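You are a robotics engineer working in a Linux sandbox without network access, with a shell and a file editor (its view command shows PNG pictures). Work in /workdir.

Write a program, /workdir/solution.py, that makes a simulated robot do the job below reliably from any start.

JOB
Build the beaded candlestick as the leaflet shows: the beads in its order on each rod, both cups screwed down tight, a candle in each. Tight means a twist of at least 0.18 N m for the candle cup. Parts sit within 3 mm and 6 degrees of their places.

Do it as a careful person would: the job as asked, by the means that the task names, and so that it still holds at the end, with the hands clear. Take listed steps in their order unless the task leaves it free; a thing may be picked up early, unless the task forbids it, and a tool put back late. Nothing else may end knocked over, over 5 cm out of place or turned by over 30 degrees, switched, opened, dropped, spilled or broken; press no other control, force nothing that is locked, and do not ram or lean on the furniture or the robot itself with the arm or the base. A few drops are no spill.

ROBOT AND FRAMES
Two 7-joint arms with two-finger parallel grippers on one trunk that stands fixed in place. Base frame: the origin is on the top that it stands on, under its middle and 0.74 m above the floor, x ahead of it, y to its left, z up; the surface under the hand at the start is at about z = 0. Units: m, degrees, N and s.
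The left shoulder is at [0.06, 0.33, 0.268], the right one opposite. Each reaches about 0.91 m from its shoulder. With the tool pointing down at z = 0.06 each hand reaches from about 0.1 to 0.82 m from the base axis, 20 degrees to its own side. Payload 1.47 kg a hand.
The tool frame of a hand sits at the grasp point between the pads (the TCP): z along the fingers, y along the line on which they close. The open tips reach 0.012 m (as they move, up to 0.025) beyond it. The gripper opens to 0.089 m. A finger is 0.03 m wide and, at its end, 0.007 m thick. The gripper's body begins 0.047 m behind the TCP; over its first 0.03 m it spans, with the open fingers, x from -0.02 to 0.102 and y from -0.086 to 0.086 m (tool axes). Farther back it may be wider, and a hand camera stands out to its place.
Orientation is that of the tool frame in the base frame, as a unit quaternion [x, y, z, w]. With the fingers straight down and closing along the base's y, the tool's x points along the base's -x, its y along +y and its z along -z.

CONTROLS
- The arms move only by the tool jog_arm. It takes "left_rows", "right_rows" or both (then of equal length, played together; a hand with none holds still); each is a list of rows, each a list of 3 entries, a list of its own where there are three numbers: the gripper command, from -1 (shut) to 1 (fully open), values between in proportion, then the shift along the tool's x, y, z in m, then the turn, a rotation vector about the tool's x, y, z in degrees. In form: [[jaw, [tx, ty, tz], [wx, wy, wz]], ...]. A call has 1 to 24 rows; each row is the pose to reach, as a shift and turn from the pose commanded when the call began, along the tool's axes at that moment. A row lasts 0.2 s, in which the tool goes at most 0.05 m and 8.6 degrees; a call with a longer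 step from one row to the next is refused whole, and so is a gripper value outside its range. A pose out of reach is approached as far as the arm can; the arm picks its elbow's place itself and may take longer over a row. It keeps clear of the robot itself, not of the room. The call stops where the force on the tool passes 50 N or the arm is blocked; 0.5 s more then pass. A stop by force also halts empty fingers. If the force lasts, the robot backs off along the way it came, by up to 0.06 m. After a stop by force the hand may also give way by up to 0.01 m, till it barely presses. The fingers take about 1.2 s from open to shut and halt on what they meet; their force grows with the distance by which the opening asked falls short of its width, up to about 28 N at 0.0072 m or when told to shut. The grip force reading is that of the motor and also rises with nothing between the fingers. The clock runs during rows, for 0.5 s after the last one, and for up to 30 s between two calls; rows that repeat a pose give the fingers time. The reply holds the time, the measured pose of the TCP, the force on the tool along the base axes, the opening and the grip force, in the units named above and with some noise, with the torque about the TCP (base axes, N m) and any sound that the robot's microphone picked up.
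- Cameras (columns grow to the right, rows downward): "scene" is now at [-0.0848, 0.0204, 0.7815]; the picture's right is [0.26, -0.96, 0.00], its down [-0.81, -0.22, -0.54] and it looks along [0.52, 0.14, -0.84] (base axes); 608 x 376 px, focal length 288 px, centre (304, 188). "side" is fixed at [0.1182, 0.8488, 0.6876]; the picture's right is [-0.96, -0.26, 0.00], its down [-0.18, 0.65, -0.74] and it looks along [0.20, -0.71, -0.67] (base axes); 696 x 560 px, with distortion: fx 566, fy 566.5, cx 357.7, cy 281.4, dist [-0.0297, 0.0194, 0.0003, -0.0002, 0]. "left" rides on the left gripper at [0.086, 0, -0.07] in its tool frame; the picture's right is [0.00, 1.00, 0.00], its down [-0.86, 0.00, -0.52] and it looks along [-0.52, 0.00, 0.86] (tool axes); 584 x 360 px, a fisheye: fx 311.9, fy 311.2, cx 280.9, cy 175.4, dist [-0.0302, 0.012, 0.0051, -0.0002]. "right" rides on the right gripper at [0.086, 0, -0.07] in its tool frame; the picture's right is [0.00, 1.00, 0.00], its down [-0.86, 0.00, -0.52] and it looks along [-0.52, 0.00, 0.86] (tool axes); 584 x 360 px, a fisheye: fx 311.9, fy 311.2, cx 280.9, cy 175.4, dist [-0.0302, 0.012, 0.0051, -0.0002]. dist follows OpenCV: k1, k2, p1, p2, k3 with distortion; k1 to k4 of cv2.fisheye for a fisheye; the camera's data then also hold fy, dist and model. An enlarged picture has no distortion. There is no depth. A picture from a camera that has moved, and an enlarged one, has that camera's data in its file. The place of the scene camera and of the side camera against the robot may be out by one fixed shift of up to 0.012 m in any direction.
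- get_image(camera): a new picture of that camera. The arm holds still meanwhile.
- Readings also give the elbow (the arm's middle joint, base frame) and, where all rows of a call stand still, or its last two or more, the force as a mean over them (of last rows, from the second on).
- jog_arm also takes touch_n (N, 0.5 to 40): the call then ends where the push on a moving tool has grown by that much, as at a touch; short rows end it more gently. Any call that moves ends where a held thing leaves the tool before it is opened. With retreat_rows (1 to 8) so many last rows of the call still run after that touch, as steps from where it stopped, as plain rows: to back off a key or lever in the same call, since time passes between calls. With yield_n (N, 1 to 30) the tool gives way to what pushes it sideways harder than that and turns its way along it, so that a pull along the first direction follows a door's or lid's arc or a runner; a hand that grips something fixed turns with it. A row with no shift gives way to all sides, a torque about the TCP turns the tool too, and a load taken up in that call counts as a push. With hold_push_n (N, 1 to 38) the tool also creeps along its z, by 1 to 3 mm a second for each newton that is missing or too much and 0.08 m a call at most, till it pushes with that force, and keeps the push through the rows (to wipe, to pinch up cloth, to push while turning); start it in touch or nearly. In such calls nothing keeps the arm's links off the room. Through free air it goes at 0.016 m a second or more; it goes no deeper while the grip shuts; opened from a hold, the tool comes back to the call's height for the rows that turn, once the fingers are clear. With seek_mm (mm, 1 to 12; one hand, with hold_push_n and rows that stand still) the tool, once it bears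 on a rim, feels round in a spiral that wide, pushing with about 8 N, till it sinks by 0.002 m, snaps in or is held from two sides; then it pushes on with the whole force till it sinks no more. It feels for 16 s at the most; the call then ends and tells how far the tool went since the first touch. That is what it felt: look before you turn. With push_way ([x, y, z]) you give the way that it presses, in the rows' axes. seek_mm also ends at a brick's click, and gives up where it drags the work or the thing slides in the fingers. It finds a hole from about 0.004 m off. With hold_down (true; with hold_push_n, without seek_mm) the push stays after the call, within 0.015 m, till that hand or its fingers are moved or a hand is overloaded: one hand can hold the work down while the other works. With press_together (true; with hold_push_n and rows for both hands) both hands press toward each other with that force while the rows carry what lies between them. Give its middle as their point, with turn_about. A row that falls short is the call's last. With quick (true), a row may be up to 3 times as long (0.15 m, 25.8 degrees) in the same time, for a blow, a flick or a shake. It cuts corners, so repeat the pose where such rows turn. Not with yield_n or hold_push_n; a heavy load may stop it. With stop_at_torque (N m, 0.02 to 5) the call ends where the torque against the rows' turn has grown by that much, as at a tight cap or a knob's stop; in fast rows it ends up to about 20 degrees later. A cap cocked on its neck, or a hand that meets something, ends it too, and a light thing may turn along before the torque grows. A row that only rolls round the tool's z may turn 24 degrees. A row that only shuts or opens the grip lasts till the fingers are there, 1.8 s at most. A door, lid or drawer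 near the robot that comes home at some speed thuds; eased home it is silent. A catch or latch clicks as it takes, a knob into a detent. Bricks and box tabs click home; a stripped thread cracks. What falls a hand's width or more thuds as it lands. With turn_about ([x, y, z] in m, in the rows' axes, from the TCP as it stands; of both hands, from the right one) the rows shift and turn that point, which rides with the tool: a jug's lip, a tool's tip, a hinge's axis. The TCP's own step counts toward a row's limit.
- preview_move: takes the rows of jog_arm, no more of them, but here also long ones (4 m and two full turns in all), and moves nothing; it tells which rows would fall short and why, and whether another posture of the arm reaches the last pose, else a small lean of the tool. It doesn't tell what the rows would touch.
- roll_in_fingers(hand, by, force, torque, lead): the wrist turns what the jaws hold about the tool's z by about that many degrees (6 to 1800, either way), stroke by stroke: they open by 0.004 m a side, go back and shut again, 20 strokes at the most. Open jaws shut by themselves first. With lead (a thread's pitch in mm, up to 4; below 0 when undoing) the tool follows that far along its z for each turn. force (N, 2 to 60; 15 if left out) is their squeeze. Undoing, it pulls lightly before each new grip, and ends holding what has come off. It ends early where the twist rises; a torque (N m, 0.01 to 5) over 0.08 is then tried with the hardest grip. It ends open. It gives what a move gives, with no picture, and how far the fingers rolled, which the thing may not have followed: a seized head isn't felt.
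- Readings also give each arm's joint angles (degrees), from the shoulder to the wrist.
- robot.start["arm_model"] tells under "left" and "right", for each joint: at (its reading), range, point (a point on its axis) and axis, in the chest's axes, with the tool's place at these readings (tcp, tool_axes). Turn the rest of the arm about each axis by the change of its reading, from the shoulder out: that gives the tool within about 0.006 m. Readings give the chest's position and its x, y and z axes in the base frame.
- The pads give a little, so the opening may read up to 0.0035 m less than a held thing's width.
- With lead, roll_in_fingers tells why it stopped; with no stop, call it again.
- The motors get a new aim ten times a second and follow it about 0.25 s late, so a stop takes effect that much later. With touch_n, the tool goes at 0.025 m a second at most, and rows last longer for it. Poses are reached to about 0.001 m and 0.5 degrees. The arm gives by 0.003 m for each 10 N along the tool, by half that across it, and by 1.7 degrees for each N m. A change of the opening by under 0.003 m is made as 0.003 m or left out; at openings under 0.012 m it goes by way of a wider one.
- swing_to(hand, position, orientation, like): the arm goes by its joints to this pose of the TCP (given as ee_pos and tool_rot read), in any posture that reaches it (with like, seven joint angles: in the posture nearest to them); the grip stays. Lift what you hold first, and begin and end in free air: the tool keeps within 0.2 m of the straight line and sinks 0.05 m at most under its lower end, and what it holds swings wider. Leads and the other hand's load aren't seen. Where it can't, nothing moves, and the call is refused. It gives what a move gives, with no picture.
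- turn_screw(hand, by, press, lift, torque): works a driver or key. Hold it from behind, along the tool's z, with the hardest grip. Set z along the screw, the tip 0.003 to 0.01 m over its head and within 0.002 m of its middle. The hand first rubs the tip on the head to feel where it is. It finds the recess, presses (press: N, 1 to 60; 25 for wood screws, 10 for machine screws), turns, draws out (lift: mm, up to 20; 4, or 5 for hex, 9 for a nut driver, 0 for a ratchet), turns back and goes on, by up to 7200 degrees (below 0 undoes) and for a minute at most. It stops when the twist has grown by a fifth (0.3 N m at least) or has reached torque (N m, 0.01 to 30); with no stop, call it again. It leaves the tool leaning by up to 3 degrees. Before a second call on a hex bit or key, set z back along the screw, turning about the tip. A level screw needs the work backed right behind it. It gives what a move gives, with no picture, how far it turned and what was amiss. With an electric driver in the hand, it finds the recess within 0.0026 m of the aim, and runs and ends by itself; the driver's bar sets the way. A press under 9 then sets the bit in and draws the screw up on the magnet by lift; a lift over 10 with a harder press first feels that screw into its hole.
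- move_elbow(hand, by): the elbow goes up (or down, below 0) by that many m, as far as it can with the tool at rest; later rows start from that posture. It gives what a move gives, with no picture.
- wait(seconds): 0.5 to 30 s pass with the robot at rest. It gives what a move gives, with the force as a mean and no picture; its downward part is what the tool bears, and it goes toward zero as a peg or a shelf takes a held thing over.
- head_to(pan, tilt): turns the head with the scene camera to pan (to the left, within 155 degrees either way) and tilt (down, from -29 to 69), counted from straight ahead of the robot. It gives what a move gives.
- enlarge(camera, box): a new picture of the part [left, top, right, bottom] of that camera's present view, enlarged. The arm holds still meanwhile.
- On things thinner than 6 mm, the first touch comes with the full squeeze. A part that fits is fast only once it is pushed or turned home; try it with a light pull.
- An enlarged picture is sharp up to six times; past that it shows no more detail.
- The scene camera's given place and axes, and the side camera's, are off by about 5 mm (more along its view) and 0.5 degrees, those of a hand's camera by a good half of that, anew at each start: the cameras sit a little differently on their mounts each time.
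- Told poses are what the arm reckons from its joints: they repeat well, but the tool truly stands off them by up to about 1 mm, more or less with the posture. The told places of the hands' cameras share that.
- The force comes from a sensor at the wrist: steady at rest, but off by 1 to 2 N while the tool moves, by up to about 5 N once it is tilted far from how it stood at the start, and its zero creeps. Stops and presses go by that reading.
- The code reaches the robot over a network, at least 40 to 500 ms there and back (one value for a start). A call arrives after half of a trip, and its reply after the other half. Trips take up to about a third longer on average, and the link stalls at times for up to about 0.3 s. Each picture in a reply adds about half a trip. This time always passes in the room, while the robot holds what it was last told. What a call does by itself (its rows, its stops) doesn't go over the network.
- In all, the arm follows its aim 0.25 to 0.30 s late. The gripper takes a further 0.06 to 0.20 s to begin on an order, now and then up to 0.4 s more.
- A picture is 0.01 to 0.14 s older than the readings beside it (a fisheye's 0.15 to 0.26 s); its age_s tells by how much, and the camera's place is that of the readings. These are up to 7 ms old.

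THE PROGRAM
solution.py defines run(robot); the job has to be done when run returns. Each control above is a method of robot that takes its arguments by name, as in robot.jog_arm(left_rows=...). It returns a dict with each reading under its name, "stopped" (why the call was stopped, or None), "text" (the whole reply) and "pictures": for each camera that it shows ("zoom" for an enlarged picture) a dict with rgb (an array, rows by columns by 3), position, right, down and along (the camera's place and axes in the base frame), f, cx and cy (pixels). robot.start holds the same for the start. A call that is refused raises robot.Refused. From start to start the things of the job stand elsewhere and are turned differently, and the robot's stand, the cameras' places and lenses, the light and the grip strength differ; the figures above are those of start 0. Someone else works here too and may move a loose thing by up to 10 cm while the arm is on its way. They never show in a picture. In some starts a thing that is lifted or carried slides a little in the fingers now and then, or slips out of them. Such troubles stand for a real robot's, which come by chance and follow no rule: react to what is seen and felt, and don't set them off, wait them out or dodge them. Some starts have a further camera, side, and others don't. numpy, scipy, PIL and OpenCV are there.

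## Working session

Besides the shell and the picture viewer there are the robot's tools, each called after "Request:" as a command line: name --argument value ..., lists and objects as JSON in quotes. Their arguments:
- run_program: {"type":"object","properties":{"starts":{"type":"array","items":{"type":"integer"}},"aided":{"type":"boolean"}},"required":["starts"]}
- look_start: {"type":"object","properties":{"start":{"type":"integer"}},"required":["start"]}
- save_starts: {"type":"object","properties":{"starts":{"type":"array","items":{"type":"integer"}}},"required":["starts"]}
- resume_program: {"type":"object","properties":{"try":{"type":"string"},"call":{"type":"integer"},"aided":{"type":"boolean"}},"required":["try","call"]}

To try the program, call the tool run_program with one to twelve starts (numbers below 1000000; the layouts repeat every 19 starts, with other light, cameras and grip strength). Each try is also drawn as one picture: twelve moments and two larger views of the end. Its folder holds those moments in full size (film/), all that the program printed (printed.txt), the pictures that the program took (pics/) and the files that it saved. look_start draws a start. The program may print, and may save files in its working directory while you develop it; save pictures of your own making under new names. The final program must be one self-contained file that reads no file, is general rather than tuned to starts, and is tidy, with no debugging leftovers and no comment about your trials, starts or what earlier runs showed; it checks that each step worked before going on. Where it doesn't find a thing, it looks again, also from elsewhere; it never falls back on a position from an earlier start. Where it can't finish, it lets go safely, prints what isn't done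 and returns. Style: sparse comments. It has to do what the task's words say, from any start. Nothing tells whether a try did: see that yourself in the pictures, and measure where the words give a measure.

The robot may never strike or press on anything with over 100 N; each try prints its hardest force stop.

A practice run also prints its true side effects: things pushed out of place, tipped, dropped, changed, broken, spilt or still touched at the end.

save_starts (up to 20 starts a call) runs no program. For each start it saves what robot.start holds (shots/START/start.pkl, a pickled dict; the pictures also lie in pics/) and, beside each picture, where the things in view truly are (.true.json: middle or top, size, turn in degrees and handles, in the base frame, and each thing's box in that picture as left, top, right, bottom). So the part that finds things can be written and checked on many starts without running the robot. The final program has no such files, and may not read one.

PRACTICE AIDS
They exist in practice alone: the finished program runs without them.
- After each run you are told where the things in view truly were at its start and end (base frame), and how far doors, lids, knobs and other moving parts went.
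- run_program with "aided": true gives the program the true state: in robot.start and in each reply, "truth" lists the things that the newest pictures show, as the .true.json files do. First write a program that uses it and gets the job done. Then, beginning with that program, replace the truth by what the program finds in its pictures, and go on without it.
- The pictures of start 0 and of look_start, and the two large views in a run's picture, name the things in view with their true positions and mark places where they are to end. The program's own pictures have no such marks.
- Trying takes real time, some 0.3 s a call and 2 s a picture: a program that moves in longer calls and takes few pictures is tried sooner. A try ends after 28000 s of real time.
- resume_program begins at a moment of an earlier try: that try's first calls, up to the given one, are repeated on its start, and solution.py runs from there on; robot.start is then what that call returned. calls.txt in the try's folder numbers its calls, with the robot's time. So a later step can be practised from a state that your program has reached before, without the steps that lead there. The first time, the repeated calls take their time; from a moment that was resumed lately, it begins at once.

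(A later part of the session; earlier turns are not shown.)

```bash
cd /workdir && sed -n 360,700p src/70_job.py
```

```text
        parts = [part for part in self.world.parts if part.kind is kind]
        if not parts:
            raise Lost(f"no {kind.name} is to be seen")
        best = self.choose(parts, rod)
        if not best or best[0].cost > 3:
            rough = self.choose(parts, None)
            best = rough if rough and (not best or rough[0].cost < best[0].cost - 1.5) else best
        best = best or next(filter(None, (self.choose([part], None) for part in self.in_the_way(parts))), None)
        for part in parts:
            if not best or part is best[0].part and len(part.failed) > 2:
                self.shift_board(part)
        if not best:
            raise Lost(f"no {kind.name} can be gripped")
        grasp, down = best
        note("grasp", kind.name, down.hand, "at", grasp.part.at, grasp.part.axis, "cost %.2f" % grasp.cost, "z", grasp.R[:, 2], not grasp.style.rough)
        try:
            self.pick(grasp, down)
        except Trouble:
            grasp.part.failed.append(grasp.R)
            raise
        if grasp.style.rough:
            self.set_down(down.hand)
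            raise Lost(f"a {grasp.part.kind.name} was moved to get at it")

    # putting parts on

    def aim_at(self, hand, rod, onto):
        """Looks at the rod's mouth and at the held part; returns how far above its nominal height the mouth shows."""
        stand, hold = self.world.stand, self.held[hand]
        shape, at = stand.landmark(rod)
        targets = at + shape.hull[::3] + 0.003 * unit(shape.hull[::3] * (1, 1, 0))
        tried, views = [], []
        for low in (0, stand.top + 0.005 - stand.mouth(rod)[2]):
            for _ in range(2):
                tried.append(self.peek(hand, onto.high - np.outer((low, low / 2, -0.02), UP), onto.R, targets, tried))
                hold.at, hold.axis, share = locate_held(hold, tried[-1:])
                view = tried[-1].without(hold.at + 1.05 * (hold.hull - hold.at))
                fit = locate_upright(shape, views + [view], at, 0.009)
                note("aim", "hold", hold.at * 1000, hold.axis, "%.2f" % share, "mouth", fit.at, (fit.at - at) * 1000, "%.2f" % fit.share)
                if fit.share > 0.3:
                    views.append(view)
                    break
            else:
                raise Lost("the rod isn't where it was")
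        if share < 0.25:
            raise Trouble(f"the {hold.kind.name} doesn't show well in the fingers")
        stand.tips[rod][:2] = fit.at[:2]
        return fit.at[2] - at[2]

    def put_on(self, hand, rod):
        rig, stand, hold = self.rig, self.world.stand, self.held[hand]
        kind = hold.kind
        self.park(other(hand))
        onto = Placer(stand, rod, self.spaces(), self.near()).plan(hand, hold)
        if not onto:
            hold.failures += 9
            raise Trouble(f"the {kind.name} can't go on as it is held")
        self.swing(hand, onto.q)
        higher = self.aim_at(hand, rod, onto)
        if angle_between(onto.R @ hold.axis, UP) > 15:
            raise Trouble(f"the {kind.name} has turned in the fingers")
        R, placer = turn_between(onto.R @ hold.axis, UP) @ onto.R, Placer(stand, rod, self.spaces(), self.near())
        mouth, trim = placer.mouth + higher * UP, higher * UP
        self.travel(onto, placer.tcp(hold, R, mouth[2] + np.array([0.02, 0.03, 0.045])), R)
        lowest = placer.lowest(hand, hold, rig.joints(hand), R, (rig.aim[hand][0] + R @ hold.bottom)[2])
        if lowest is None:
            raise Trouble(f"the {kind.name} can't be lowered as it is held")

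        def lower(z, **options):
            stop = rig.line(hand, placer.tcp(hold, R, z) + trim, R, **options)
            self.check_hold(hand)
            p, turned = rig.pose(hand)
            return stop, mouth - (p + turned @ hold.bottom)

        stop, off = lower(placer.mouth[2] + 0.009, speed=0.05, touch_n=5)
        trim[:2] += off[:2]
        free = rig.force(hand)
        for force in (4.5, 4.5, 7) if kind is CUP else (7, 10, 13):
            stop, off = lower(max(placer.mouth[2] - 0.008, lowest), speed=0.01, touch_n=force)
            push = rig.force(hand) - free
            note("enter", bool(stop), off * 1000, push)
            if off[2] > (0.0012 if kind is CUP else 0.0045):
                break
            # An early touch shows that the part is farther along the camera's sight than was thought.
            sight = unit(hold.at - MOUNT_AT)
            if off[2] < -0.001 and (R @ sight)[2] < -0.4:
                farther = sight * off[2] / (R @ sight)[2]
                hold.at, hold.taken = hold.at + farther, (hold.taken[0] + farther, hold.taken[1])
            else:
                # Leaning on the mouth's chamfer tells which way its middle lies.
                lower(placer.mouth[2] - off[2] - 0.003, speed=0.01)
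                push = rig.force(hand) - free
                note("lean", push)
                trim[:2] += np.clip(0.0006 * push[:2], -0.001, 0.001)
            rig.line(hand, rig.pose(hand)[0] + 0.005 * UP, R)
            lower(placer.mouth[2] + 0.004, speed=0.05)
        else:
            raise Trouble(f"the {kind.name} didn't go on")
        for _ in range(3 if kind is not CUP else 0):
            if np.linalg.norm(push[:2]) > 1.2:
                trim[:2] += 0.0007 * unit(push[:2])
            stop, off = lower(lowest, touch_n=6)
            push = rig.force(hand) - free
            note("lower", bool(stop), off * 1000, push, "fall %.3f" % (mouth[2] - off[2] - placer.seat))
            if not stop or mouth[2] - off[2] < lowest + 0.005:
                break
        stand.stacks[rod].append(kind)
        self.let_go(hand)
        self.confirm(hand, rod)

    def confirm(self, hand, rod):
        """Sees that the newest part sits on its rod; in doubt, looks for it on the table."""
        stand, views, share = self.world.stand, [], 0.2
        part, (p, R) = stand.parts(rod)[-1], self.rig.aim[hand]
        kind = part.kind
        for _ in range(3):
            with suppress(Trouble):
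                views.append(self.peek(hand, p + np.outer((0, 0.03), UP), R, part.at + kind.hull[::5], views))
                fit = locate_upright(kind, views, part.at, 0.005)
                share, colour = fit.share, colour_share(kind, views, fit.at, UP)
                note("confirm", (fit.at - part.at) * 1000, "%.2f %.2f" % (share, colour))
                if share > 0.28 and colour > 0.3:
                    return
        stand.stacks[rod].pop()
        self.survey()
        loose = sorted((part for part in self.world.parts if part.kind is kind), key=lambda part: part.score)
        missing = kind.count - (stand.stacks[TALL] + stand.stacks[SHORT]).count(kind)
        if share < 0.17 or len(loose) == missing and loose[0].score > 0.42:
            raise Trouble(f"the {kind.name} didn't stay on")
        stand.stacks[rod].append(kind)
        if len(loose) == missing:
            self.world.parts.remove(loose[0])

    def recover(self, trouble, attempt):
        note("TROUBLE", trouble)
        lost = isinstance(trouble, Lost) or attempt % 3 == 2
        for hand in HANDS:
            try:
                self.rise(hand)
                self.check_hold(hand)
            except Lost:
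                lost = True
        for hand, hold in self.held.items():
            if hold:
                hold.failures += 1
                if hold.failures > 3:
                    self.set_down(hand)
                    lost = True
        if lost:
            self.survey()

    def persist(self, step):
        """Runs a step till it works, looking again after each trouble."""
        for attempt in range(15):
            try:
                return step()
            except Trouble as trouble:
                reason = trouble
            with suppress(Trouble):
                self.recover(reason, attempt)
        raise reason

    def add(self, rod):
        """Brings the next part of the leaflet onto a rod."""
        stack = self.world.stand.stacks[rod]
        kind, count = (LEAFLET_ORDER[rod] + (CANDLE,))[len(stack)], len(stack)

        def step():
            for hand, hold in self.held.items():
                if hold and hold.kind is not kind:
                    self.set_down(hand)
                    raise Lost("a part was put down")
            if len(stack) == count:
                if not any(self.held.values()):
                    self.fetch(kind, rod)
                self.put_on(next(hand for hand in HANDS if self.held[hand]), rod)
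            if kind is CUP:
                self.tighten(rod)

        self.persist(step)

    # screwing the cups down

    def plan_screwing(self, rod):
        """The approaches of the hand that turns the cup and of the one that holds the base down."""
        stand, shut = self.world.stand, hand_boxes(0)
        cup, plate, rise = stand.parts(rod)[-1], stand.plate, stand.top + 0.025
        low, boxes = cup.at + 0.024 * UP, hand_boxes(2 * CUP.radius + 0.012)
        sweep = as_balls(low + circles([(0.085, 0.076), (0.04, 0.06), (0.04, 0.12)], 16)[0], 0.035)
        things, corners, presses = self.world.things(), box_corners(shut)[:16], []
        spots = list(product((-0.012, 0, 0.012), (0.028, -0.028))) + list(product((0.081, -0.081), (0.018, 0, -0.018)))
        for (x, y), yaw, tilt, roll in product(spots, range(0, 360, 30), (30, 42, 54), range(0, 360, 90)):
            R = tool_down(math.degrees(plate.yaw) + yaw, tilt) @ about(2, math.radians(roll))
            tips = corners @ R.T
            p = plate.world((x, y), plate.top) - tips[tips[:, 2] < tips[:, 2].min() + 0.002].mean(0)
            presses.append((p, R))
        space = self.space("left", np.vstack([things, sweep]), np.zeros((0, 4)))
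        p, R = (np.array(column) for column in zip(*presses))
        gap = np.min([space.hand_gap(p + 0.012 * UP - back * R[:, :, 2], R, shut, 0.01) for back in (0, 0.03, 0.07, 0.12)], 0)
        presses = [presses[i] for i in np.argsort(-gap)[:(gap > 0.008).sum()]]
        best, best_cost = None, np.inf
        for hand, space in list(self.spaces().items())[:2]:
            overs = [approach(space, low, tool_down(yaw), 0.07 * UP, boxes, self.rig.joints(hand)) for yaw in range(0, 360, 30)]
            overs = [over._replace(cost=over.cost + 0.3 * abs(over.q[6])) for over in overs if over]
            if not overs:
                continue
            over, helper = min(overs, key=lambda over: over.cost), other(hand)
            arm = whole_arm_balls(hand, over.q, 0.04) + (0, 0, 0, 0.015)
            space, found = self.space(helper, things, np.vstack([arm, arm - (0, 0, 0.07, 0), sweep])), 0
            for p, R in presses:
                high = p + 0.012 * UP - 0.16 * R[:, 2]
                if found < 12 and space.hand_gap(np.linspace(p + 0.012 * UP, high, 6), R, shut, 0.01).min() > 0.008:
                    press = approach(space, p, R, high - p, shut, self.rig.joints(helper))
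                    found += bool(press)
                    if press and over.cost + press.cost < best_cost:
                        best, best_cost = (over, press), over.cost + press.cost
        if not best:
            raise Trouble("the hands can't both get at the candlestick")
        return best

    def twist(self, hand):
        """Turns the cup on with the hardest grip, in small steps, and returns the greatest twist that it stood."""
        rig = self.rig
        opening = rig.opening[hand]
        if abs(rig.grip(hand, 0) - 2 * CUP.radius) > 0.003:
            rig.grip(hand, opening)
            raise Lost("the cup isn't between the fingers")
        before, twists = rig.twist(hand), [0.0]
        while len(twists) < 18 and twists[-1] < ASKED_TWIST:
            rig.call("jog_arm", **{hand + "_rows": [[-1, [0, 0, 0], [0, 0, 0.7]]] * 2})
            twists.append(rig.twist(hand) - before)
        note("twist", np.round(twists, 2))
        rig.grip(hand, opening)
        rig.aim[hand] = rig.pose(hand)
        return max(twists)

    def screw(self, hand, rod):
        """Rolls the cup down its thread till it is tight."""
        rig, stand = self.rig, self.world.stand
        for _ in range(8):
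            reply = rig.call("roll_in_fingers", hand=hand, by=1080, lead=1, torque=ASKED_TWIST, force=15)
            rig.aim[hand], rig.opening[hand] = rig.pose(hand), rig.width(hand)
            stand.turned[rod] += abs(reply.get("fingers rolled", 0))
            note("rolled", reply.get("fingers rolled"), stand.turned[rod], reply["stopped"], rig.pose(hand)[0], rig.force(other(hand)))
            if reply["stopped"] and self.twist(hand) > TIGHT_TWIST:
                stand.tight[rod] = True
                return
            if stand.turned[rod] > 2 * THREAD_DEGREES:
                break
        raise Trouble("the cup didn't get tight")

    def find_cup(self, views, rod):
        """The fit of the cup on a rod, however far down its thread it is."""
        at = self.world.stand.parts(rod)[-1].at
        return max((locate_upright(CUP, views, at + lift * UP, 0.009) for lift in (0, -0.0025, 0.0025)), key=lambda fit: fit.share)

    def tighten(self, rod):
        rig, stand = self.rig, self.world.stand
        over, press = self.plan_screwing(rod)
        hand, helper = over.hand, press.hand
        note("screw", hand, np.degrees(over.q), "press", press.low, press.R[:, 2], np.degrees(press.q))
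        self.park(helper)
        rig.grip(hand, 2 * CUP.radius + 0.012)
        self.swing(hand, over.q)
        cup, views = stand.parts(rod)[-1], []
        for _ in range(2):
            views.append(self.peek(hand, over.low + np.outer((0.05, 0.08), UP), over.R, cup.at + CUP.hull[::5], views))
        fit = self.find_cup(views, rod)
        note("cup", (fit.at - cup.at) * 1000, "%.2f" % fit.share)
        if fit.share < 0.3:
            raise Lost("the cup isn't where it was")
        stand.tips[rod][:2] = fit.at[:2]
        self.travel(over, [over.low + fit.at - cup.at + 0.05 * UP], over.R)
        rig.grip(helper, 0)
        self.swing(helper, press.q)
        try:
            self.feel_along(helper, [press.low + 0.012 * UP], press.R)
            if not rig.line(helper, press.low - 0.006 * UP, speed=0.01, touch_n=3):
                raise Lost("the base isn't under the finger")
            rig.call("jog_arm", **{helper + "_rows": [[-1, [0, 0, 0], [0, 0, 0]]] * 8},
                     hold_push_n=15, hold_down=True, push_way=(-press.R[2]).tolist())
            rig.aim[helper] = rig.pose(helper)
            note("pressing", rig.pose(helper)[0] - press.low, rig.force(helper))
            last = locate_upright(CUP, [rig.look(hand, fit.at + 1.3 * CUP.hull)], fit.at, 0.004)
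            note("cup again", (last.at - fit.at) * 1000, "%.2f" % last.share)
            self.feel_along(hand, [over.low + (last.at if last.share > 0.3 else fit.at) - cup.at], over.R)
            self.screw(hand, rod)
        finally:
            rig.line(hand, rig.aim[hand][0] + 0.04 * UP, touch_n=12)
            rig.line(helper, rig.aim[helper][0] + 0.012 * UP)
            rig.line(helper, press.high, press.R, touch_n=12)
            self.rise(helper)

    def build(self):
        self.world = World(self.read_room())
        with suppress(Trouble):
            self.park("right")
            self.measure_wall()
        self.persist(self.survey)
        for step in range(len(LEAFLET_ORDER[TALL])):
            for rod in (TALL, SHORT):
                if step < len(LEAFLET_ORDER[rod]):
                    self.add(rod)
        for rod in (SHORT, TALL):
            self.add(rod)

    def finish(self):
        for hand in HANDS:
            with suppress(Trouble):
                self.rise(hand)
                if self.held[hand]:
                    self.set_down(hand)
                self.park(hand)

    def report(self):
        for rod, name in enumerate(ROD_NAMES):
            stand = self.world.stand if self.world else Stand()
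            missing = [kind.name for kind in (LEAFLET_ORDER[rod] + (CANDLE,))[len(stand.stacks[rod]):]]
            if CUP in stand.stacks[rod] and not stand.tight[rod]:
                missing.insert(0, "tightening the cup")
            print(f"{name} rod: " + ("not done: " + ", ".join(missing) if missing else "done"))


def run(robot):
    job = Job(robot)
    try:
        job.build()
    except Trouble as trouble:
        print("Stopped:", trouble)
    if job.world:
        job.finish()
    job.report()
```

```bash
cd /workdir && cat src/40_shapes.py src/45_find.py
```

```text
# ---------------------------------------------------------------- shapes

def circles(rings, count):
    """Points round the z axis for each (radius, height), and their directions."""
    angle = (np.arange(count) + 0.5) * 2 * np.pi / count
    r, z = np.reshape(rings, (-1, 2)).T[:, :, None]
    c, s = np.cos(angle) + 0 * r, np.sin(angle) + 0 * r
    return np.stack([r * c, r * s, z + 0 * c], -1).reshape(-1, 3), np.stack([-s, c, 0 * c], -1).reshape(-1, 3)


class Shape:
    """A turned thing. Each list holds (radius, height) in mm from its middle: the outer wall as convex pieces
    from the bottom up, the inner wall from the top down, and the edges that show as rings."""

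    POINTS = 64

    def __init__(self, pieces, inner, rims, goes_on=False):
        self.goes_on = goes_on
        self.pieces = [0.001 * np.array(piece, float) for piece in pieces]
        self.rims = 0.001 * np.array(rims, float)
        self.outer = np.vstack(self.pieces)
        self.radius, (self.bottom, self.top) = self.outer[:, 0].max(), self.outer[[0, -1], 1]
        self.size = np.linalg.norm(self.outer, axis=1).max()
        self.solid = np.zeros((1200, 300), np.uint8)
        profile = np.vstack([self.outer, 0.001 * np.array(inner, float)])
        cv2.fillPoly(self.solid, [np.round(self.cell(*profile.T)).astype(np.int32)], 1)
        self.solid = cv2.erode(self.solid, np.ones((3, 3), np.uint8))
        self.tables, self.hull = {}, circles(self.outer, 16)[0]
        wall = np.vstack([(0, self.bottom), self.outer, (0, self.top)])
        run = np.r_[0, np.cumsum(np.linalg.norm(np.diff(wall, axis=0), axis=1))]
        rings = np.stack([np.interp(np.arange(0.002, run[-1], 0.004), run, v) for v in wall.T], 1)
        self.skin = np.vstack([circles(ring, int(ring[0] * 2 * np.pi / 0.005) + 1)[0] for ring in rings])

    @staticmethod
    def cell(r, z):
        return np.stack([r * 1e4, z * 1e4 + 600], -1)

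    def seen_from(self, eye):
        """Evenly spread points and directions of the edges that show from a place, and their whole length."""
        sight = frame_on(unit(eye))

        def flat(points):
            c = (points - eye) @ sight
            return c[:, :2] * np.linalg.norm(eye) / -c[:, 2:]

        points, ways = [], []
        for piece in self.pieces:
            cloud = circles(piece, 72)[0]
            loop = cloud[cv2.convexHull(np.float32(flat(cloud)), returnPoints=False).ravel()]
            loop = np.vstack([loop, loop[:1]])
            run = np.r_[0, np.cumsum(np.linalg.norm(np.diff(flat(loop), axis=0), axis=1))]
            line = np.stack([np.interp(np.arange(0, run[-1], 0.0007), run, v) for v in loop.T], 1)
            points.append(line)
            ways.append(unit(np.roll(line, -1, 0) - np.roll(line, 1, 0)))
        for rim in self.rims:
            ring, way = circles(rim, int(rim[0] * 2 * np.pi / 0.0007) + 4)
            apart = np.linalg.norm(flat(ring)[:, None] - flat(np.vstack(points)), axis=2).min(1) > 0.0007
            points.append(ring[apart])
            ways.append(way[apart])
        points, ways = np.vstack(points), np.vstack(ways)
        ray = points[:, None] + unit(eye - points)[:, None] * np.geomspace(0.0006, 2 * self.size, 30)[:, None]
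        shown = ~sample(self.solid, self.cell(np.hypot(ray[..., 0], ray[..., 1]), ray[..., 2]), True).any(1)
        shown &= ~(self.goes_on & (points[:, 2] < self.bottom + 1e-5))
        points, ways = points[shown], ways[shown]
        run = np.cumsum(np.linalg.norm(flat(points + 0.0007 * ways) - flat(points), axis=1))
        pick = np.searchsorted(run, (np.arange(self.POINTS) + 0.5) * run[-1] / self.POINTS)
        return points[pick], ways[pick], run[-1]

    def edges(self, view, at, axis):
        """Points, directions and whole length of the edges in a view, for one or many poses."""
        sight = view.at - at
        distance = min((0.12, 0.2, 0.4), key=lambda d: abs(d - np.linalg.norm(sight.reshape(-1, 3)[0])))
        if distance not in self.tables:
            table = [self.seen_from(distance * np.array([math.sin(e), 0, math.cos(e)]))
                     for e in np.radians(np.arange(1.5, 180, 3))]
            self.tables[distance] = [np.array(column) for column in zip(*table)]
        row = np.degrees(np.arccos(np.clip((unit(sight) * axis).sum(-1), -1, 1))) // 3
        y = unit(np.cross(axis, sight + 1e-7))
        R = np.stack(np.broadcast_arrays(np.cross(y, axis), y, axis), -2)
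        points, ways, length = (column[np.minimum(row, 59).astype(int)] for column in self.tables[distance])
        return at[..., None, :] + points @ R, ways @ R, length

    def outline(self, view, at, R):
        return self.edges(view, at, R[:, 2])[:2]

    def depth_below(self, axis):
        """How far the lowest point lies under the middle."""
        up = axis[..., 2:]
        return (self.outer[:, 0] * np.sqrt(np.maximum(1 - up ** 2, 0)) - self.outer[:, 1] * up).max(-1)


class Kind(Shape):
    """A sort of part: how many there are, and the ranges of its brightness, redness, yellowness and goldness."""

    def __init__(self, name, count, colour, *profile):
        super().__init__(*profile)
        self.name, self.count, self.colour = name, count, np.array(colour, np.float32)
        self.height, self.is_bead = -2 * self.bottom, name.endswith("bead")


def bead(radius, height, bulge, shoulder):
    t, end = np.sin(np.linspace(-np.pi / 2, np.pi / 2, 15)), height / 2
    hole = [(4.55, end), (3.45, end - 1.1), (3.45, 1.1 - end), (4.55, -end)]
    return [np.stack([radius - bulge * t ** 2 - shoulder * t ** 8, t * end], 1)], hole, hole


ANY = (-9, 9)
BRASS = [ANY, (-0.15, 0.6), ANY, (0.45, 9)]
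SPACER = Kind("spacer bead", 4, [(-9, -0.5), (-0.25, 0.35), (-9, 0.35), ANY], *bead(9.45, 12, 1.0, 0.3))
ROUND = Kind("round bead", 3, [ANY, (-9, -0.3), ANY, ANY], *bead(13.75, 24, 4.6, 1.0))
DISC = Kind("disc bead", 3, [(-0.4, 9), (-0.2, 0.2), (-9, 0.2), ANY], *bead(12.9, 12, 2.15, 0.65))
BARREL = Kind("barrel bead", 2, [ANY, (0.38, 9), (0.5, 9), ANY], *bead(11.9, 28, 2.5, 0.3))
SMALL = Kind("small bead", 2, [ANY, (0.5, 9), ANY, (-9, -0.4)], *bead(11.35, 19, 3.2, 0.8))
DISH = Kind("dish", 2, BRASS, [[(9, -5), (24, -1), (27.5, 5)]], [(25.9, 5), (23, 0), (3.55, 0), (3.55, -5)],
            [(27.5, 5), (25.9, 5), (23, 0), (3.55, 0), (3.55, -5), (9, -5)])
CUP = Kind("cup", 2, BRASS, [[(9, -17.6), (9, -8.3)], [(9, -8.3), (13.35, -3.6), (13.35, 17.6)]],
           [(12.1, 17.6), (11, 16.2), (11, -2.6), (0, -2.6), (0, -8), (3, -8), (3, -17.6)],
           [(13.35, 17.6), (12.1, 17.6), (11, 16.2), (11, -2.6), (13.35, -3.6), (9, -17.6), (3, -17.6)])
CANDLE = Kind("candle", 2, [ANY, (-0.15, 0.38), ANY, (0.27, 0.5)],
              [[(10.5, -37.5), (10.5, 30), (2, 37.5)], [(0.6, 37.5), (0.6, 43.5)]], [(0, 43.5), (0, -37.5)],
              [(10.5, -37.5)])
KINDS = (ROUND, SMALL, BARREL, SPACER, DISC, DISH, CUP, CANDLE)
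ROD_ENDS = [Shape([[(2.87, -bare), (2.87, -1.4), (1.95, 0)]], [(0, 0), (0, -bare)], [(1.95, 0), (2.87, -1.4)], goes_on=True)
            for bare in (22, 11, 6)]


# ---------------------------------------------------------------- finding things

BOARD_HALF, BOARD_TOP = (0.095, 0.13), 0.009
PLATE_HALF, PLATE_TOP = (0.09, 0.0375), 0.014
CELL = 0.0025
TABLE = np.moveaxis(np.mgrid[0.02:0.62:CELL, -0.5:0.74:CELL, 0:1][..., 0], 0, -1)


def grid(span, step):
    """Level shifts up to a span."""
    count = int(span / step)
    return step * np.mgrid[-count:count + 1, -count:count + 1, 0:1].reshape(3, -1).T


def wall_place(views, across, along, axis):
    """Where the grey top gives way to a warmer wall, or None."""
    points = np.zeros((len(across), len(along), 3))
    points[..., axis], points[..., 1 - axis] = across[:, None], along
    values = np.hstack([np.where(v.shows(points), v.tones(points, 1.0)[..., 1:].sum(-1), np.nan) for v in views])
    known = np.isfinite(values).sum(1) > 8
    if known.sum() < 24:
        return None
    rise = np.convolve(np.nanmedian(values[known], 1), np.repeat([1, -1], 10) / 10, "valid")
    return across[known][rise.argmax() + 10] if rise.max() > 0.03 else None


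def side_wall(views):
    return wall_place(views, np.arange(-0.38, -0.68, -0.002), np.arange(0.2, 0.55, 0.004), 1)


def back_wall(views, side):
    return wall_place(views, np.arange(0.5, 0.86, 0.002), np.r_[side + 0.05:side + 0.36:0.004, 0.56:0.72:0.004], 0)


def find_leaflet(views, near, span, step):
    """The middle and yaw of the leaflet's front edge, by the paper being brighter than what lies round it."""
    side, rise = np.array([0, Room.LEAFLET_HALF, 0]), 0.6 * Room.LEAFLET_RISE
    points, ways = segments(np.array([(side + rise, side), (side, -side), (-side, rise - side)]), 0.012)
    inward = 0.8 * step * np.cross(unit(np.cross(rise, side)), ways)
    shifts = np.mgrid[-span[0]:span[0]:step, -span[1]:span[1]:step, 0:1].reshape(3, -1).T
    views = [view for view in views if view.shows(near + points).any()]
    found = []
    for yaw in np.radians(np.arange(-8, 8.1, 1.0)):
        pairs = near + shifts[:, None, None] + np.array([points + inward, points - inward]) @ about(2, yaw).T
        total, seen = 0.0, 8
        for view in views:
            shown, bright = view.shows(pairs).all(1), view.tones(pairs, 1.5)[..., 0]
            total, seen = total + (shown * np.tanh(5 * (bright[:, 0] - bright[:, 1]))).sum(1), seen + shown.sum(1)
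        score = total / seen - 1.2 * np.linalg.norm(shifts, axis=1) - 0.3 * abs(yaw)
        found.append((score.max(), near + shifts[score.argmax()], yaw))
    return max(found, key=lambda guess: guess[0])[1:]


def level_map(views, z, value):
    """The mean over the views of value(view, points) on the table's grid at heights z, and how many views show each cell."""
    points = TABLE + np.multiply.outer(z + 0 * TABLE[..., 0], UP)
    total, seen = np.zeros(TABLE.shape[:2], complex), np.zeros(TABLE.shape[:2])
    for view in views:
        shown = view.shows(points)
        if shown.any():
            total[shown] += value(view, points[shown])
            seen += shown
    return total / np.maximum(seen, 1), seen


def slab_guesses(views, half, top, taken, count):
    """The best places for a flat box's outline, by edges that don't belong to the slabs already taken."""
    def lines(view, points):
        blur = view.blur_for(view.at * (1, 1, 0), 0.001)
        strengths = [view.edge(*view.normals(points, about(2, a)[:, 0]), blur) for a in np.arange(4) * np.pi / 4]
        field = np.dot(np.transpose(strengths), (1, 1j, -1, -1j))
        return field / (np.abs(field) + 0.06)

    field, _ = level_map(views, top, lines)
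    for slab in taken:
        field[slab.outside(TABLE) < 0.006] = 0
    reach = int(np.hypot(*half) / CELL) + 2
    yaws, scores = np.radians(np.arange(-90, 90, 2.0)), []
    for yaw in yaws:
        points, ways = Slab((0, 0), yaw, half, top).rim(CELL / 2)
        kernel = np.zeros((2 * reach + 1,) * 2, np.float32)
        np.add.at(kernel, tuple(np.round(points[:, :2] / CELL).astype(int).T + reach), np.round((ways @ about(2, yaw))[:, 0] ** 2) * 2 - 1)
        scores.append(cv2.filter2D(np.float32((field * np.exp(-2j * yaw)).real), -1, kernel / len(points), borderType=cv2.BORDER_CONSTANT))
    scores, slabs = np.array(scores), []
    for _ in range(count):
        k, i, j = np.unravel_index(scores.argmax(), scores.shape)
        slabs.append(fit_slab(views, Slab(TABLE[i, j, :2], yaws[k], half, top), (0.003, 0.002, 0.0012)))
        slabs[-1].score = scores[k, i, j]
        scores[:, slabs[-1].outside(TABLE) < 0.6 * min(half)] = 0
    return slabs


def fit_slab(views, slab, reaches):
    points, ways = Slab((0, 0), 0, slab.half, slab.top).rim(0.004)

    def outline(view, at, R):
        rim = at + points @ R.T
        facing = (np.cross(ways, UP) @ R.T * (view.at - rim)).sum(1) > 0
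        return rim - np.outer(facing, slab.top * UP), ways @ R.T

    fit = Fit(views, outline, np.r_[slab.middle, 0], about(2, slab.yaw), (0.004, 0.004, 1e-4, 1e-4, 1e-4, 0.04),
              reaches, (0.0005, 0.001))
    return Slab(fit.at[:2], math.atan2(fit.R[1, 0], fit.R[0, 0]), slab.half, slab.top)


def ground(slabs, points):
    """The height of what lies under the points."""
    return np.max([0 * points[..., 0]] + [slab.top * (slab.outside(points) < 0) for slab in slabs], 0)


def directions(tilts, step):
    """Unit vectors at the given tilts from the vertical, about a step apart (degrees)."""
    found = []
    for tilt in np.radians(tilts):
        yaws = np.linspace(0, 2 * np.pi, max(round(360 * math.sin(tilt) / step), 1), endpoint=False)
        found.append(about(2, yaws) @ (math.sin(tilt), 0, math.cos(tilt)))
    return np.vstack(found)


def likely_axes(kind):
    if kind.is_bead:
        axes = directions((0, 45, 90), 40)
        return axes[(axes[:, 2] > 0.1) | (axes[:, 1] > -0.01)]
    return {DISH: directions((0, 24, 180), 18), CUP: directions((0, 90, 180), 24), CANDLE: directions((0, 90), 10)}[kind]


def all_axes(kind):
    if kind.is_bead:
        axes = directions(np.arange(0, 91, 18), 20)
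        return axes[(axes[:, 2] > 0.1) | (axes[:, 1] > -0.01)]
    if kind is DISH:
        return directions((0, 10, 20, 30, 160, 180), 11)
    return directions((0, 20, 65, 78, 90, 102, 115, 180), 14) if kind is CUP else directions((0, 8, 80, 90, 100), 8)


def resting_height(kind, slabs, at, axis):
    skin = kind.skin @ frame_on(axis).T
    skin = skin[skin[:, 2] < skin[:, 2].min() + 0.014]
    lowest = skin[skin[:, 2].argmin()] * (1, 1, 0) - kind.depth_below(axis) * UP
    skin = np.vstack([lowest, skin[::len(skin) // 60 + 1]])
    return (ground(slabs, at[..., None, :] + skin) - skin[:, 2]).max(-1)


def colour_match(kind, view, points):
    tone = view.tones(points, 2.2) - view.grey
    tone = np.concatenate([tone, tone[..., 2:] - tone[..., 1:2]], -1)
    inside = np.minimum(tone - kind.colour[:, 0], kind.colour[:, 1] - tone) / (0.3, 0.1, 0.1, 0.08)
    return np.clip(inside.min(-1) + 0.5, 0, 1)


def colour_share(kind, views, at, axis):
    """How much of a part's body has its kind's colour."""
    heights = np.linspace(kind.bottom, -kind.bottom, 7)[1:-1]
    radii = 0.72 * np.interp(heights, *kind.outer.T[::-1])
    points = at + circles(np.column_stack([radii, heights]), 10)[0] @ frame_on(axis).T
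    return (sum((colour_match(kind, view, points) * view.shows(points)).sum() for view in views)
            / (sum(view.shows(points).sum() for view in views) + 5))


def pose_scores(shape, views, at, axes, size):
    """For n poses, the length of outline that lies on edges less that which doesn't, and the share that does."""
    total, found, seen = np.zeros((3, len(at)))
    for view in views:
        half = np.array(view.rgb.shape[1::-1]) / 2
        rows = np.flatnonzero((np.abs(view.project(at) - half) < 1.12 * half).all(1))
        for part in np.array_split(rows, len(rows) // 3000 + 1) if len(rows) else ():
            points, ways, length = shape.edges(view, at[part], axes[part])
            uv, normal = view.normals(points, ways)
            strength, shown = view.edge(uv, normal, view.blur_for(at[part[0]], size)), sample(view.open, uv, True)
            support = (shown * strength / (strength + 0.15)).mean(-1)
            total[part] += length * (support - 0.25 * shown.mean(-1))
            found[part] += support
            seen[part] += shown.mean(-1)
    return total / (seen + 0.5), found / (seen + 0.15)


class Part:
    def __init__(self, kind, at, axis, edges=0.0, colour=0.0):
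        self.kind, self.at, self.axis, self.edges, self.colour = kind, at, axis, edges, colour
        self.balls = as_balls(at + kind.skin @ frame_on(axis).T, 0.0005)
        self.failed, self.seen_closely = [], False

    @property
    def score(self):
        return self.edges * min(self.colour / 0.5, 1) ** 0.7

    def reluctance(self, R):
        """What a grasp costs for being in doubt, or like those that failed."""
        return 0.3 * (not self.seen_closely) + sum(0.4 + 1.5 * (np.trace(R.T @ before) > 2.7) for before in self.failed)


def locate(kind, views, slabs, at, axes, span, near=False):
    """The part that rests near a place, upright or with its axis near one of the given ones."""
    views = [view for view in views if view.shows(at + kind.hull).any()] or views[:1]
    step, slack, height_error = (0.0013, (0.0003, 0.001), 0.0012) if near else (0.0018, (0.0007, 0.004), 0.001)
    shifts, axes = grid(span, step), np.vstack([UP, axes[axes[:, 2] < 0.999]])
    places = np.array([(at + shifts) * (1, 1, 0) + np.outer(resting_height(kind, slabs, at + shifts, axis), UP) for axis in axes])
    coarse, _ = pose_scores(kind, views, places.reshape(-1, 3), np.repeat(axes, len(shifts), 0), step / 2)
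    coarse, fits = coarse.reshape(len(axes), -1), []
    for tried in range(min(5 if near else 4, len(axes))):
        k = coarse.max(1).argmax() if tried else 0
        fit = Fit(views, kind.outline, places[k, coarse[k].argmax()], frame_on(axes[k]),
                  [0.003, 0.003, height_error] + [0.2 if tried else 0.002] * 3, (0.002, 0.0014, 0.001, 0.0007, 0.0005)[:4 + near], slack)
        length = np.mean([kind.edges(view, fit.at, fit.R[:, 2])[2] for view, _ in fit.shifts])
        steady = not tried or not 0.25 < abs(fit.R[2, 2]) < (0.995 if kind is CUP else 2)
        fits.append((length * (fit.share - 0.25 - (0 if steady else 0.04 if near or kind is DISH else 0.1)), fit))
        alike = axes @ axes[k]
        coarse[(np.abs(alike) if kind.is_bead else alike) > (0.97 if kind is DISH or not tried else 0.9)] = -1
    fit = max(fits, key=lambda pair: pair[0])[1]
    axis = fit.R[:, 2]
    if abs(axis[2]) > math.cos(math.radians(9 if kind.is_bead else 3)):
        axis = UP * (1 if kind.is_bead else np.sign(axis[2]))
    shown = max(view.shows(kind.outline(view, fit.at, fit.R)[0]).mean() for view in views)
    return Part(kind, fit.at, axis, fit.share * min(shown + 0.2, 1), colour_share(kind, views, fit.at, axis))


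def settled(part, slabs, at):
    """The part at a place, but at its resting height where that is near."""
    rest = resting_height(part.kind, slabs, at, part.axis)
    return Part(part.kind, np.r_[at[:2], rest if abs(rest - at[2]) < 0.003 else at[2]], part.axis, part.edges, part.colour)


def nearby_axes(kind, axis):
    if kind.is_bead or kind is CUP:
        return all_axes(kind)
    axes = directions((0, 12, 24) if kind is DISH else (0, 7, 14), 10) @ frame_on(axis).T
    return axes if kind is DISH else np.vstack([axes, -axes])


def candidates(kind, views, slabs, free):
    """Possible parts of a kind on the free cells of the table's grid, the most likely first."""
    cells, places, axes, cues = [], [], [], {}
    for axis in likely_axes(kind):
        level = 0.01 if kind.is_bead else round(float(kind.depth_below(axis)), 2)
        if level not in cues:
            cue, _ = level_map(views, ground(slabs, TABLE) + level, lambda view, points: colour_match(kind, view, points))
            cues[level] = cv2.GaussianBlur(cue.real, (0, 0), 0.3 * kind.radius / CELL)
        cue = cues[level] * free
        spots = (cue > 0.22) & (cue > 0.6 * cv2.dilate(cue, np.ones((9, 9))))
        at = TABLE[spots] + np.multiply.outer(ground(slabs, TABLE[spots]) + kind.depth_below(axis), UP)
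        cells.append(cue[spots])
        places.append(at)
        axes.append(axis + 0 * at)
    cues, places, axes = (np.concatenate(values) for values in (cells, places, axes))
    length, share = pose_scores(kind, views, places, axes, 0.0012)
    score = (length + 0.02) * share * np.minimum(cues, 0.6)
    while len(score) and score.max() > 0:
        best = score.argmax()
        yield locate(kind, views, slabs, places[best], nearby_axes(kind, axes[best]), 0.004 if kind.is_bead else 0.0075)
        score[np.linalg.norm((places - places[best])[:, :2], axis=1) < 1.1 * kind.radius] = 0


def overlap(a, b):
    """Whether two parts would take up the same room."""
    cores = [part.at + np.linspace(-1, 1, 7)[:, None] * part.axis * max(part.kind.height / 2 - 0.008, 0) for part in (a, b)]
    apart = np.linalg.norm((cores[0][:, None] - cores[1])[..., :2], axis=2).min()
    return apart < 0.65 * (a.kind.radius + b.kind.radius)


def find_parts(views, slabs, free, wanted, vacant):
    """Up to the wanted number of each kind, the surest first; those that a close look didn't find count for less."""
    def busy(view, points):
        xx, _, yy = view.filtered(contrast, view.blur_for(view.at * (1, 1, 0), 0.0012), view.project(points)).T
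        return (xx + yy) / (xx + yy + 0.15 ** 2)

    edges, _ = level_map(views, ground(slabs, TABLE) + 0.01, busy)
    guesses = []
    for kind, count in wanted.items():
        near_edges = cv2.GaussianBlur(edges.real, (0, 0), 0.7 * kind.radius / CELL) > 0.08
        sure = []
        for tried, part in enumerate(candidates(kind, views, slabs, free & near_edges) if count else ()):
            part.edges *= 0.7 ** sum(gone.kind is kind and overlap(gone, part) for gone in vacant)
            guesses.append(part)
            if part.score > 0.55 and not any(overlap(part, known) for known in sure):
                sure.append(part)
            if tried >= count + (1 if len(sure) >= count else 11):
                break
        for part in sure if len(sure) <= count else ():
            free = free & (np.linalg.norm((TABLE - part.at)[..., :2], axis=-1) > kind.radius)
    parts = []
    for part in sorted(guesses, key=lambda part: -part.score):
        if (part.score > 0.2 and sum(p.kind is part.kind for p in parts) < wanted[part.kind]
                and not any(overlap(part, p) for p in parts)):
            parts.append(settled(part, slabs, part.at))
    return parts


def table_tone(views):
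    """The bare table's brightness and colour cast in one camera's pictures."""
    points = TABLE[20:180:4, ::4]
    tone = np.vstack([view.tones(points, 1.5)[view.shows(points)] for view in views])
    tone = tone[tone[:, 0] <= max(5.45, np.median(tone[:, 0]))]
    return np.median(tone[tone[:, 2] <= np.median(tone[:, 2])], 0)


def locate_closely(part, views, slabs):
    """The part as near views show it; where they don't at first, the search is widened."""
    kind = part.kind
    seen = locate(kind, views, slabs, part.at, all_axes(kind), 0.006, near=True)
    if seen.score > 0.5 and np.linalg.norm(seen.at - part.at) < 0.005:
        return seen
    rough = locate(kind, views, slabs, part.at, likely_axes(kind), 0.02)
    again = [locate(kind, views, slabs, guess.at, all_axes(kind), 0.004, near=True) for guess in (seen, rough)]
    return max([seen] + again, key=lambda guess: guess.score)


def locate_held(hold, views):
    """Where a held part sits in the fingers, and the share of its outline found. Its distance is taken as known."""
    kind, views, (at, axis) = hold.kind, [view.in_hand() for view in views], hold.taken
    sight = unit(at - MOUNT_AT)
    frame = np.stack([np.cross((0, 1, 0), sight), (0, 1, 0), sight], 1)
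    across, along = np.mgrid[-0.012:0.0121:0.0005, -0.008:0.0081:0.004].reshape(2, -1)
    places = at + np.outer(across, frame[:, 0]) + np.outer(along, sight)
    sideways = (0, -5, 5, -10, 10, -15, 15) if kind.is_bead else (0,)
    axes = np.array([about(1, math.radians(a)) @ unit(axis + (0, math.radians(b), 0))
                     for b, a in product(sideways, (0, *range(-45, 46, 5)))])
    doubt = np.minimum(angle_between(axes, axis) / hold.play, 4) / 20
    support = pose_scores(kind, views, np.tile(places, (len(axes), 1)), np.repeat(axes, len(places), 0), 0.0004)[1]
    support, fits = support.reshape(len(axes), -1) - 6 * np.abs(across) - 6 * np.abs(along), []
    for k in (0, *np.argsort(doubt / 3 - support.max(1))[:6]):
        i = support[k].argmax()
        fit = Fit(views, kind.outline, places[i], frame_on(axes[k]), (0.001, 0.0005, 1e-5, 0.02, 0.02, 0.02),
                  (0.001, 0.0006, 0.0004, 0.0003), (1e-5, 0.002), frame)
        fits.append((fit.share - doubt[k] - 8 * abs(across[i]), fit.at - along[i] * sight, fit.R[:, 2], fit.share, along[i] + fit.shifts[0][1] @ sight))
    best = max(fits, key=lambda fit: fit[0])
    note("held", "across %.1f along %.1f turn %.0f" % (1000 * (best[1] - at) @ frame[:, 0], 1000 * best[4], angle_between(best[2], axis)), "%.2f vs %.2f" % (best[3], fits[0][3]))
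    return best[1:4]


def locate_upright(shape, views, at, span):
    """The fit of an upright shape near a place."""
    shifts, fits = grid(span, 0.0005), []
    support = pose_scores(shape, views, at + shifts, UP + 0 * shifts, 0.0003)[1] - 4 * np.linalg.norm(shifts, axis=1)
    for _ in range(4):
        shift = shifts[support.argmax()]
        fits.append(Fit(views, shape.outline, at + shift, np.eye(3), (0.002, 0.002, 0.0008, 0.01, 0.01, 0.01),
                        (0.0009, 0.0006, 0.0004, 0.0003), (0.0001, 0.0005)))
        support[np.linalg.norm(shifts - shift, axis=1) < 0.0008] = -1
    return max(fits, key=lambda fit: fit.share - 4 * np.linalg.norm(fit.at - at))
```

```bash
cd /workdir && cat dev/ed.py dev/build.sh dev/t9.py dev/t41.py dev/lg.sh; cat dev/e.py | head -20; cat dev/common.py | tail -30; cat dev/rec.py; ls runs | tail -30
```

```text
def sub(f,a,b):
    f='/workdir/'+f; s=open(f).read(); assert s.count(a)==1,(f,a,s.count(a)); open(f,'w').write(s.replace(a,b))
def between(f,a,b,new):
    """replace from the start of a up to the start of b (None = end)"""
    f='/workdir/'+f; s=open(f).read(); assert s.count(a)==1,(f,a,s.count(a)); i=s.index(a); j=len(s) if b is None else s.index(b,i+1); open(f,'w').write(s[:i]+new+s[j:])
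#!/bin/bash
cd /workdir; cat src/*.py dev/rec.py dev/common.py ${1:-dev/e.py} > solution.py; python3 -c "import ast;ast.parse(open('solution.py').read())"
from wj import *
def job_for(s):
    if s>=10: return job_at(f'025_start{s}',999)
    f=Fake(); f.start=calls(f'015_start{s}')[0][2]; j=Job(f); j.world=load_world(s)
    def swing(hand,q): j.rig.state={**j.rig.state,hand+'_joint angles':np.degrees(q)}
    j.swing=swing
    for h in('right','left'): j.park(h)
    return j
if __name__=='__main__':
  for s in map(int,sys.argv[1:]):
    j=job_for(s); st=j.world.stand; line=''; T0=time.time()
    miss=[(t['name'],t['centre']) for t in truth(s) if NAME.get(t['name'].split()[0]) and not any(np.linalg.norm(p.at-t['centre'])<0.008 and p.kind is NAME[t['name'].split()[0]] for p in j.world.parts)]
    line+='n%d miss %s weak %s'%(len(j.world.parts),miss,[(p.kind.name,p.at.round(2),round(p.score,2)) for p in j.world.parts if 0<p.score<0.38])
    steps=[r for i in range(10) for r in(0,1) if i<len(LEAFLET_ORDER[r])]+[1,0]
    for rod in steps:
        kind=(LEAFLET_ORDER[rod]+(CANDLE,))[len(st.stacks[rod])]; t0=time.time()
        parts=[p for p in j.world.parts if p.kind is kind]
        b=j.choose(parts,rod); part=parts[0]
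        if not b or b[0].cost>3:
            r=j.choose(parts,None); line+=' | %s direct %s rough %s %s'%(kind.name[:4],b and '%.1f'%b[0].cost,r and '%.1f'%r[0].cost,[(p.at.round(3),p.axis.round(1)) for p in parts] if not(r or b) else '')
            if not b and not r: line+=' WAY %s'%[p.kind.name for p in j.in_the_way(parts)]
            b=b or r
        if b:
            g,d=b; part=g.part
            if g.style.play<FINGER_PLAY: line+=' | %s tight'%kind.name[:4]
            if not g.style.rough:
                pl=Placer(st,rod,j.spaces(),j.near()); o=pl.plan(d.hand,g.hold); fall=(o.low+o.R@g.hold.bottom)[2]-pl.seat
                if fall>0.075: line+=' | %s fall %.0f'%(kind.name[:4],1000*fall)
        j.world.parts.remove(part); st.stacks[rod].append(kind)
        if kind is CUP:
            try: ov,pr=j.plan_screwing(rod); line+=' [%s %.1f %.1f]'%(ov.hand[0],ov.cost,pr.cost)
            except Trouble as e: line+=' [FAIL]'
            st.tight[rod]=True
    print(s,'%.0fs'%(time.time()-T0),line,flush=True)
import glob,re,sys,numpy as np
from collections import defaultdict
D=defaultdict(list)
for f in sorted(sum([glob.glob(f'/workdir/runs/{p}*/log.txt') for p in sys.argv[1:]],[])):
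    kind=None; cur=[]; ent=[]
    def flush():
        if cur: D[kind].append((f.split('/')[-2],n,list(cur),list(ent)))
        cur.clear(); ent.clear()
    for l in open(f):
        m=re.match(r'\[(\d+) \d+s\] (\w+) (.*)',l)
        if not m: continue
        if m[2]=='grasp': flush(); kind=m[3].split()[0]; n=int(m[1])
        if m[2]=='held' and not ent: cur.append([float(x) for x in re.findall(r'-?[\d.]+',m[3])[:3]])
        if m[2]=='enter': ent.append(float(re.findall(r'-?[\d.]+(?:e-?\d+)?',m[3])[2]))
    flush()
for k,v in D.items():
    a=np.array([x[2][-1] for x in v]); first=np.array([len(x[3])==1 for x in v])
    print(k,len(v),'along pct',np.percentile(a[:,1],[5,25,50,75,95]).round(1),'first try %.2f'%first.mean())
    for x in v:
        if len(x[3])>1 or abs(x[2][-1][1])>2: print('   ',x[0],x[1],x[2][-1],np.round(x[3],1))
#!/usr/bin/env python3
import sys,re
run=sys.argv[1]; a=int(sys.argv[2]) if len(sys.argv)>2 else 0; b=int(sys.argv[3]) if len(sys.argv)>3 else 99999; pat=sys.argv[4] if len(sys.argv)>4 else ''
def short(m):
    x=float(m.group(0)); return ('%.1f'%x if abs(x)>=1.5 else '%.3f'%x).rstrip('0').rstrip('.').replace('0.','.',1) if abs(x)<1 else '%.1f'%x
for l in open(f'/workdir/runs/{run}/log.txt'):
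    m=re.match(r'\[(\d+) ',l)
    if m and not a<=int(m.group(1))<=b or not re.search(pat,l): continue
    l=re.sub(r'-?\d+\.\d{3,}',short,l.rstrip()).replace(' bead',''); l=re.sub(' +',' ',l).replace('[ ','[').replace(' ]',']')
    print(re.sub(r'^\[(\d+) \d+s\]',r'\1',l)[:220])

    v=_wo(self,local); v.hidden=local; return v
View.without=_without
CAP=open('cap.pkl','wb')
def _enc(a):
    if isinstance(a,View): return ('View',a.index,a.offset,a.grey,a.hidden)
    if isinstance(a,Kind): return ('Kind',a.name)
    if isinstance(a,Shape): return ('Rod',ROD_ENDS.index(a))
    if isinstance(a,(Part,Hold,Slab,Room)): return (type(a).__name__,{k:_enc(b) for k,b in a.__dict__.items() if k not in('balls','failed')})
    if isinstance(a,list): return [_enc(b) for b in a]
    return a
def _cap(name):
    f=globals()[name]
    def g(*a,**k):
        pickle.dump((name,REC.n,_enc(list(a)),k),CAP); CAP.flush(); return f(*a,**k)
    globals()[name]=g
for _n in('locate_closely','locate_held','locate_upright'): _cap(_n)
_read=World.read
def _wread(self,views,held):
    pickle.dump(('read',REC.n,_enc([self.room,views,held,[list(s) for s in self.stand.stacks],list(self.stand.tight)]),{}),CAP)
    _read(self,views,held)
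    pickle.dump(('world',REC.n,_enc([self.room,self.boards,list(self.stand.tips),self.parts]),{}),CAP); CAP.flush()
    note('survey tips',self.stand.tips,len(self.parts),'weak',[(p.kind.name,p.at.round(3).tolist(),round(float(p.score),2)) for p in self.parts if p.score<0.4])
World.read=_wread
def run(robot):
    global REC
    REC=Rec(robot)
    try: _run(REC)
    except Exception:
        note(traceback.format_exc()); print(traceback.format_exc()[-600:])
    note('END t',REC.last_t); print('calls',REC.n,'t',REC.last_t,'real %.0f'%(time.time()-REC.t0))

# ---- dev recorder
import pickle, time, sys, traceback
class Rec:
    def __init__(s,robot):
        s.robot=robot; s.start=robot.start; s.Refused=robot.Refused; s.f=open('calls.pkl','wb'); s.n=0; s.last_t=0; s.txt=open('log.txt','w'); s.t0=time.time()
        s.dump('start',{},robot.start)
    def dump(s,name,k,r):
        r=dict(r); r['pictures']={c:{a:(cv2.imencode('.webp',b[...,::-1],[cv2.IMWRITE_WEBP_QUALITY,97])[1].tobytes() if a=='rgb' else b) for a,b in p.items()} for c,p in r.get('pictures',{}).items()}
        pickle.dump((name,k,r),s.f); s.f.flush()
    def __getattr__(s,name):
        def f(**k):
            s.n+=1
            try: r=getattr(s.robot,name)(**k)
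            except s.Refused as e:
                s.dump(name,k,{'refused':str(e)}); note('REFUSED',name,e); raise
            s.dump(name,k,r); s.last_t=r.get('t',s.last_t)
            if r.get('stopped') and 'as was asked' not in r['stopped']: note('stopped',name,r['stopped'][:95])
            if r.get('truth'): s.truth=r['truth']
            for l in r['text'].split('\n'):
                if any(w in l for w in('sound','leant','hear','left the','thud','crack','click')): note('TEXT',l[:200])
            return r
        return f
REC=None
def note(*a):
    if REC: print('[%d %.0fs]'%(REC.n,time.time()-REC.t0),*a,file=REC.txt,flush=True)
    else: print(*a)
np.set_printoptions(precision=4,suppress=True,linewidth=200)
023_start11
023_start12
023_start13
023_start14
023_start15
023_start16
023_start4
023_start5
023_start6
023_start7
023_start9
024_start0
025_start10
025_start11
025_start12
025_start13
025_start14
025_start15
025_start16
025_start17
025_start18
026_start10
026_start14
026_start15
026_start16
026_start17
026_start18
026_start4
026_start5
027_start0
```

```bash
cd /workdir && grep -h "enter" runs/02[136]_*/log.txt | awk '{$1="";print}' | python3 -c "
import sys,re
n=0
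for l in sys.stdin:
    v=[float(x) for x in re.findall(r'-?\d+\.?\d*(?:e-?\d+)?',l.split('enter')[1])]
    if len(v)>=6 and v[2]>4.5:
        n+=1
        if abs(v[5])>2: print(l.strip())
print(n)
"; grep -h " lower " runs/02[136]_*/log.txt | grep True | head -60
```

```text
414s] enter False [-0.884 -2.7138 6.0723] [-0.9 -1.3 4.5]
2061s] enter False [-0.1985 0.3016 4.8837] [-1.1 -2.8 5. ]
285
[155 207s] lower True [ 0.7812  0.0191 84.3349] [ 0.1 -0.1  0. ] fall 0.022
[238 317s] lower True [ -0.3446  -0.5215 105.1193] [0.1 0.  0.8] fall 0.001
[226 991s] lower True [-0.4564 -0.5179 12.7881] [ 0.2  0.  -0.1] fall 0.094
[381 1209s] lower True [-0.1509  0.1119 46.4464] [-0.1 -0.1  1.2] fall 0.001
[266 1046s] lower True [-0.5968  0.0889 13.692 ] [-0.1 -0.1 -0.2] fall 0.053
[216 983s] lower True [-0.5415  0.2243 12.5   ] [0.1 0.2 0.3] fall 0.066
[348 1171s] lower True [ 0.1836 -0.4718 13.5875] [ 0.5  0.2 -0.2] fall 0.053
[260 415s] lower True [-0.6444 -3.0044  6.891 ] [ 0.1 -0.2 -0.1] fall 0.073
[261 415s] lower True [-1.4444 -2.5044  7.791 ] [0.2 0.  0.1] fall 0.073
[262 416s] lower True [-1.4444 -2.7044  7.891 ] [ 0.1 -0.6  1. ] fall 0.072
[206 327s] lower True [ 0.01   -0.1379 95.751 ] [-0.5  0.2  0. ] fall 0.011
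[517 706s] lower True [-0.6103  0.1121 12.7733] [ 0.3 -0.4  0. ] fall 0.010
[196 320s] lower True [-0.1845  0.3553 13.0848] [ 0.   0.2 -0.1] fall 0.106
[268 417s] lower True [-0.5793  0.4557 13.3774] [ 0.1  0.3 -0.1] fall 0.053
[228 364s] lower True [-0.0071 -0.1397 84.8635] [ 0.1  0.  -0.1] fall 0.022
[229 365s] lower True [ 0.3918  0.6269 96.563 ] [0.7 0.  0.4] fall 0.011
[784 1838s] lower True [ 0.1847 -0.0523 16.5006] [0.5 0.5 1.1] fall 0.002
[155 258s] lower True [ -0.3354  -0.151  105.346 ] [ 0.2 -0.2  1.1] fall 0.001
```

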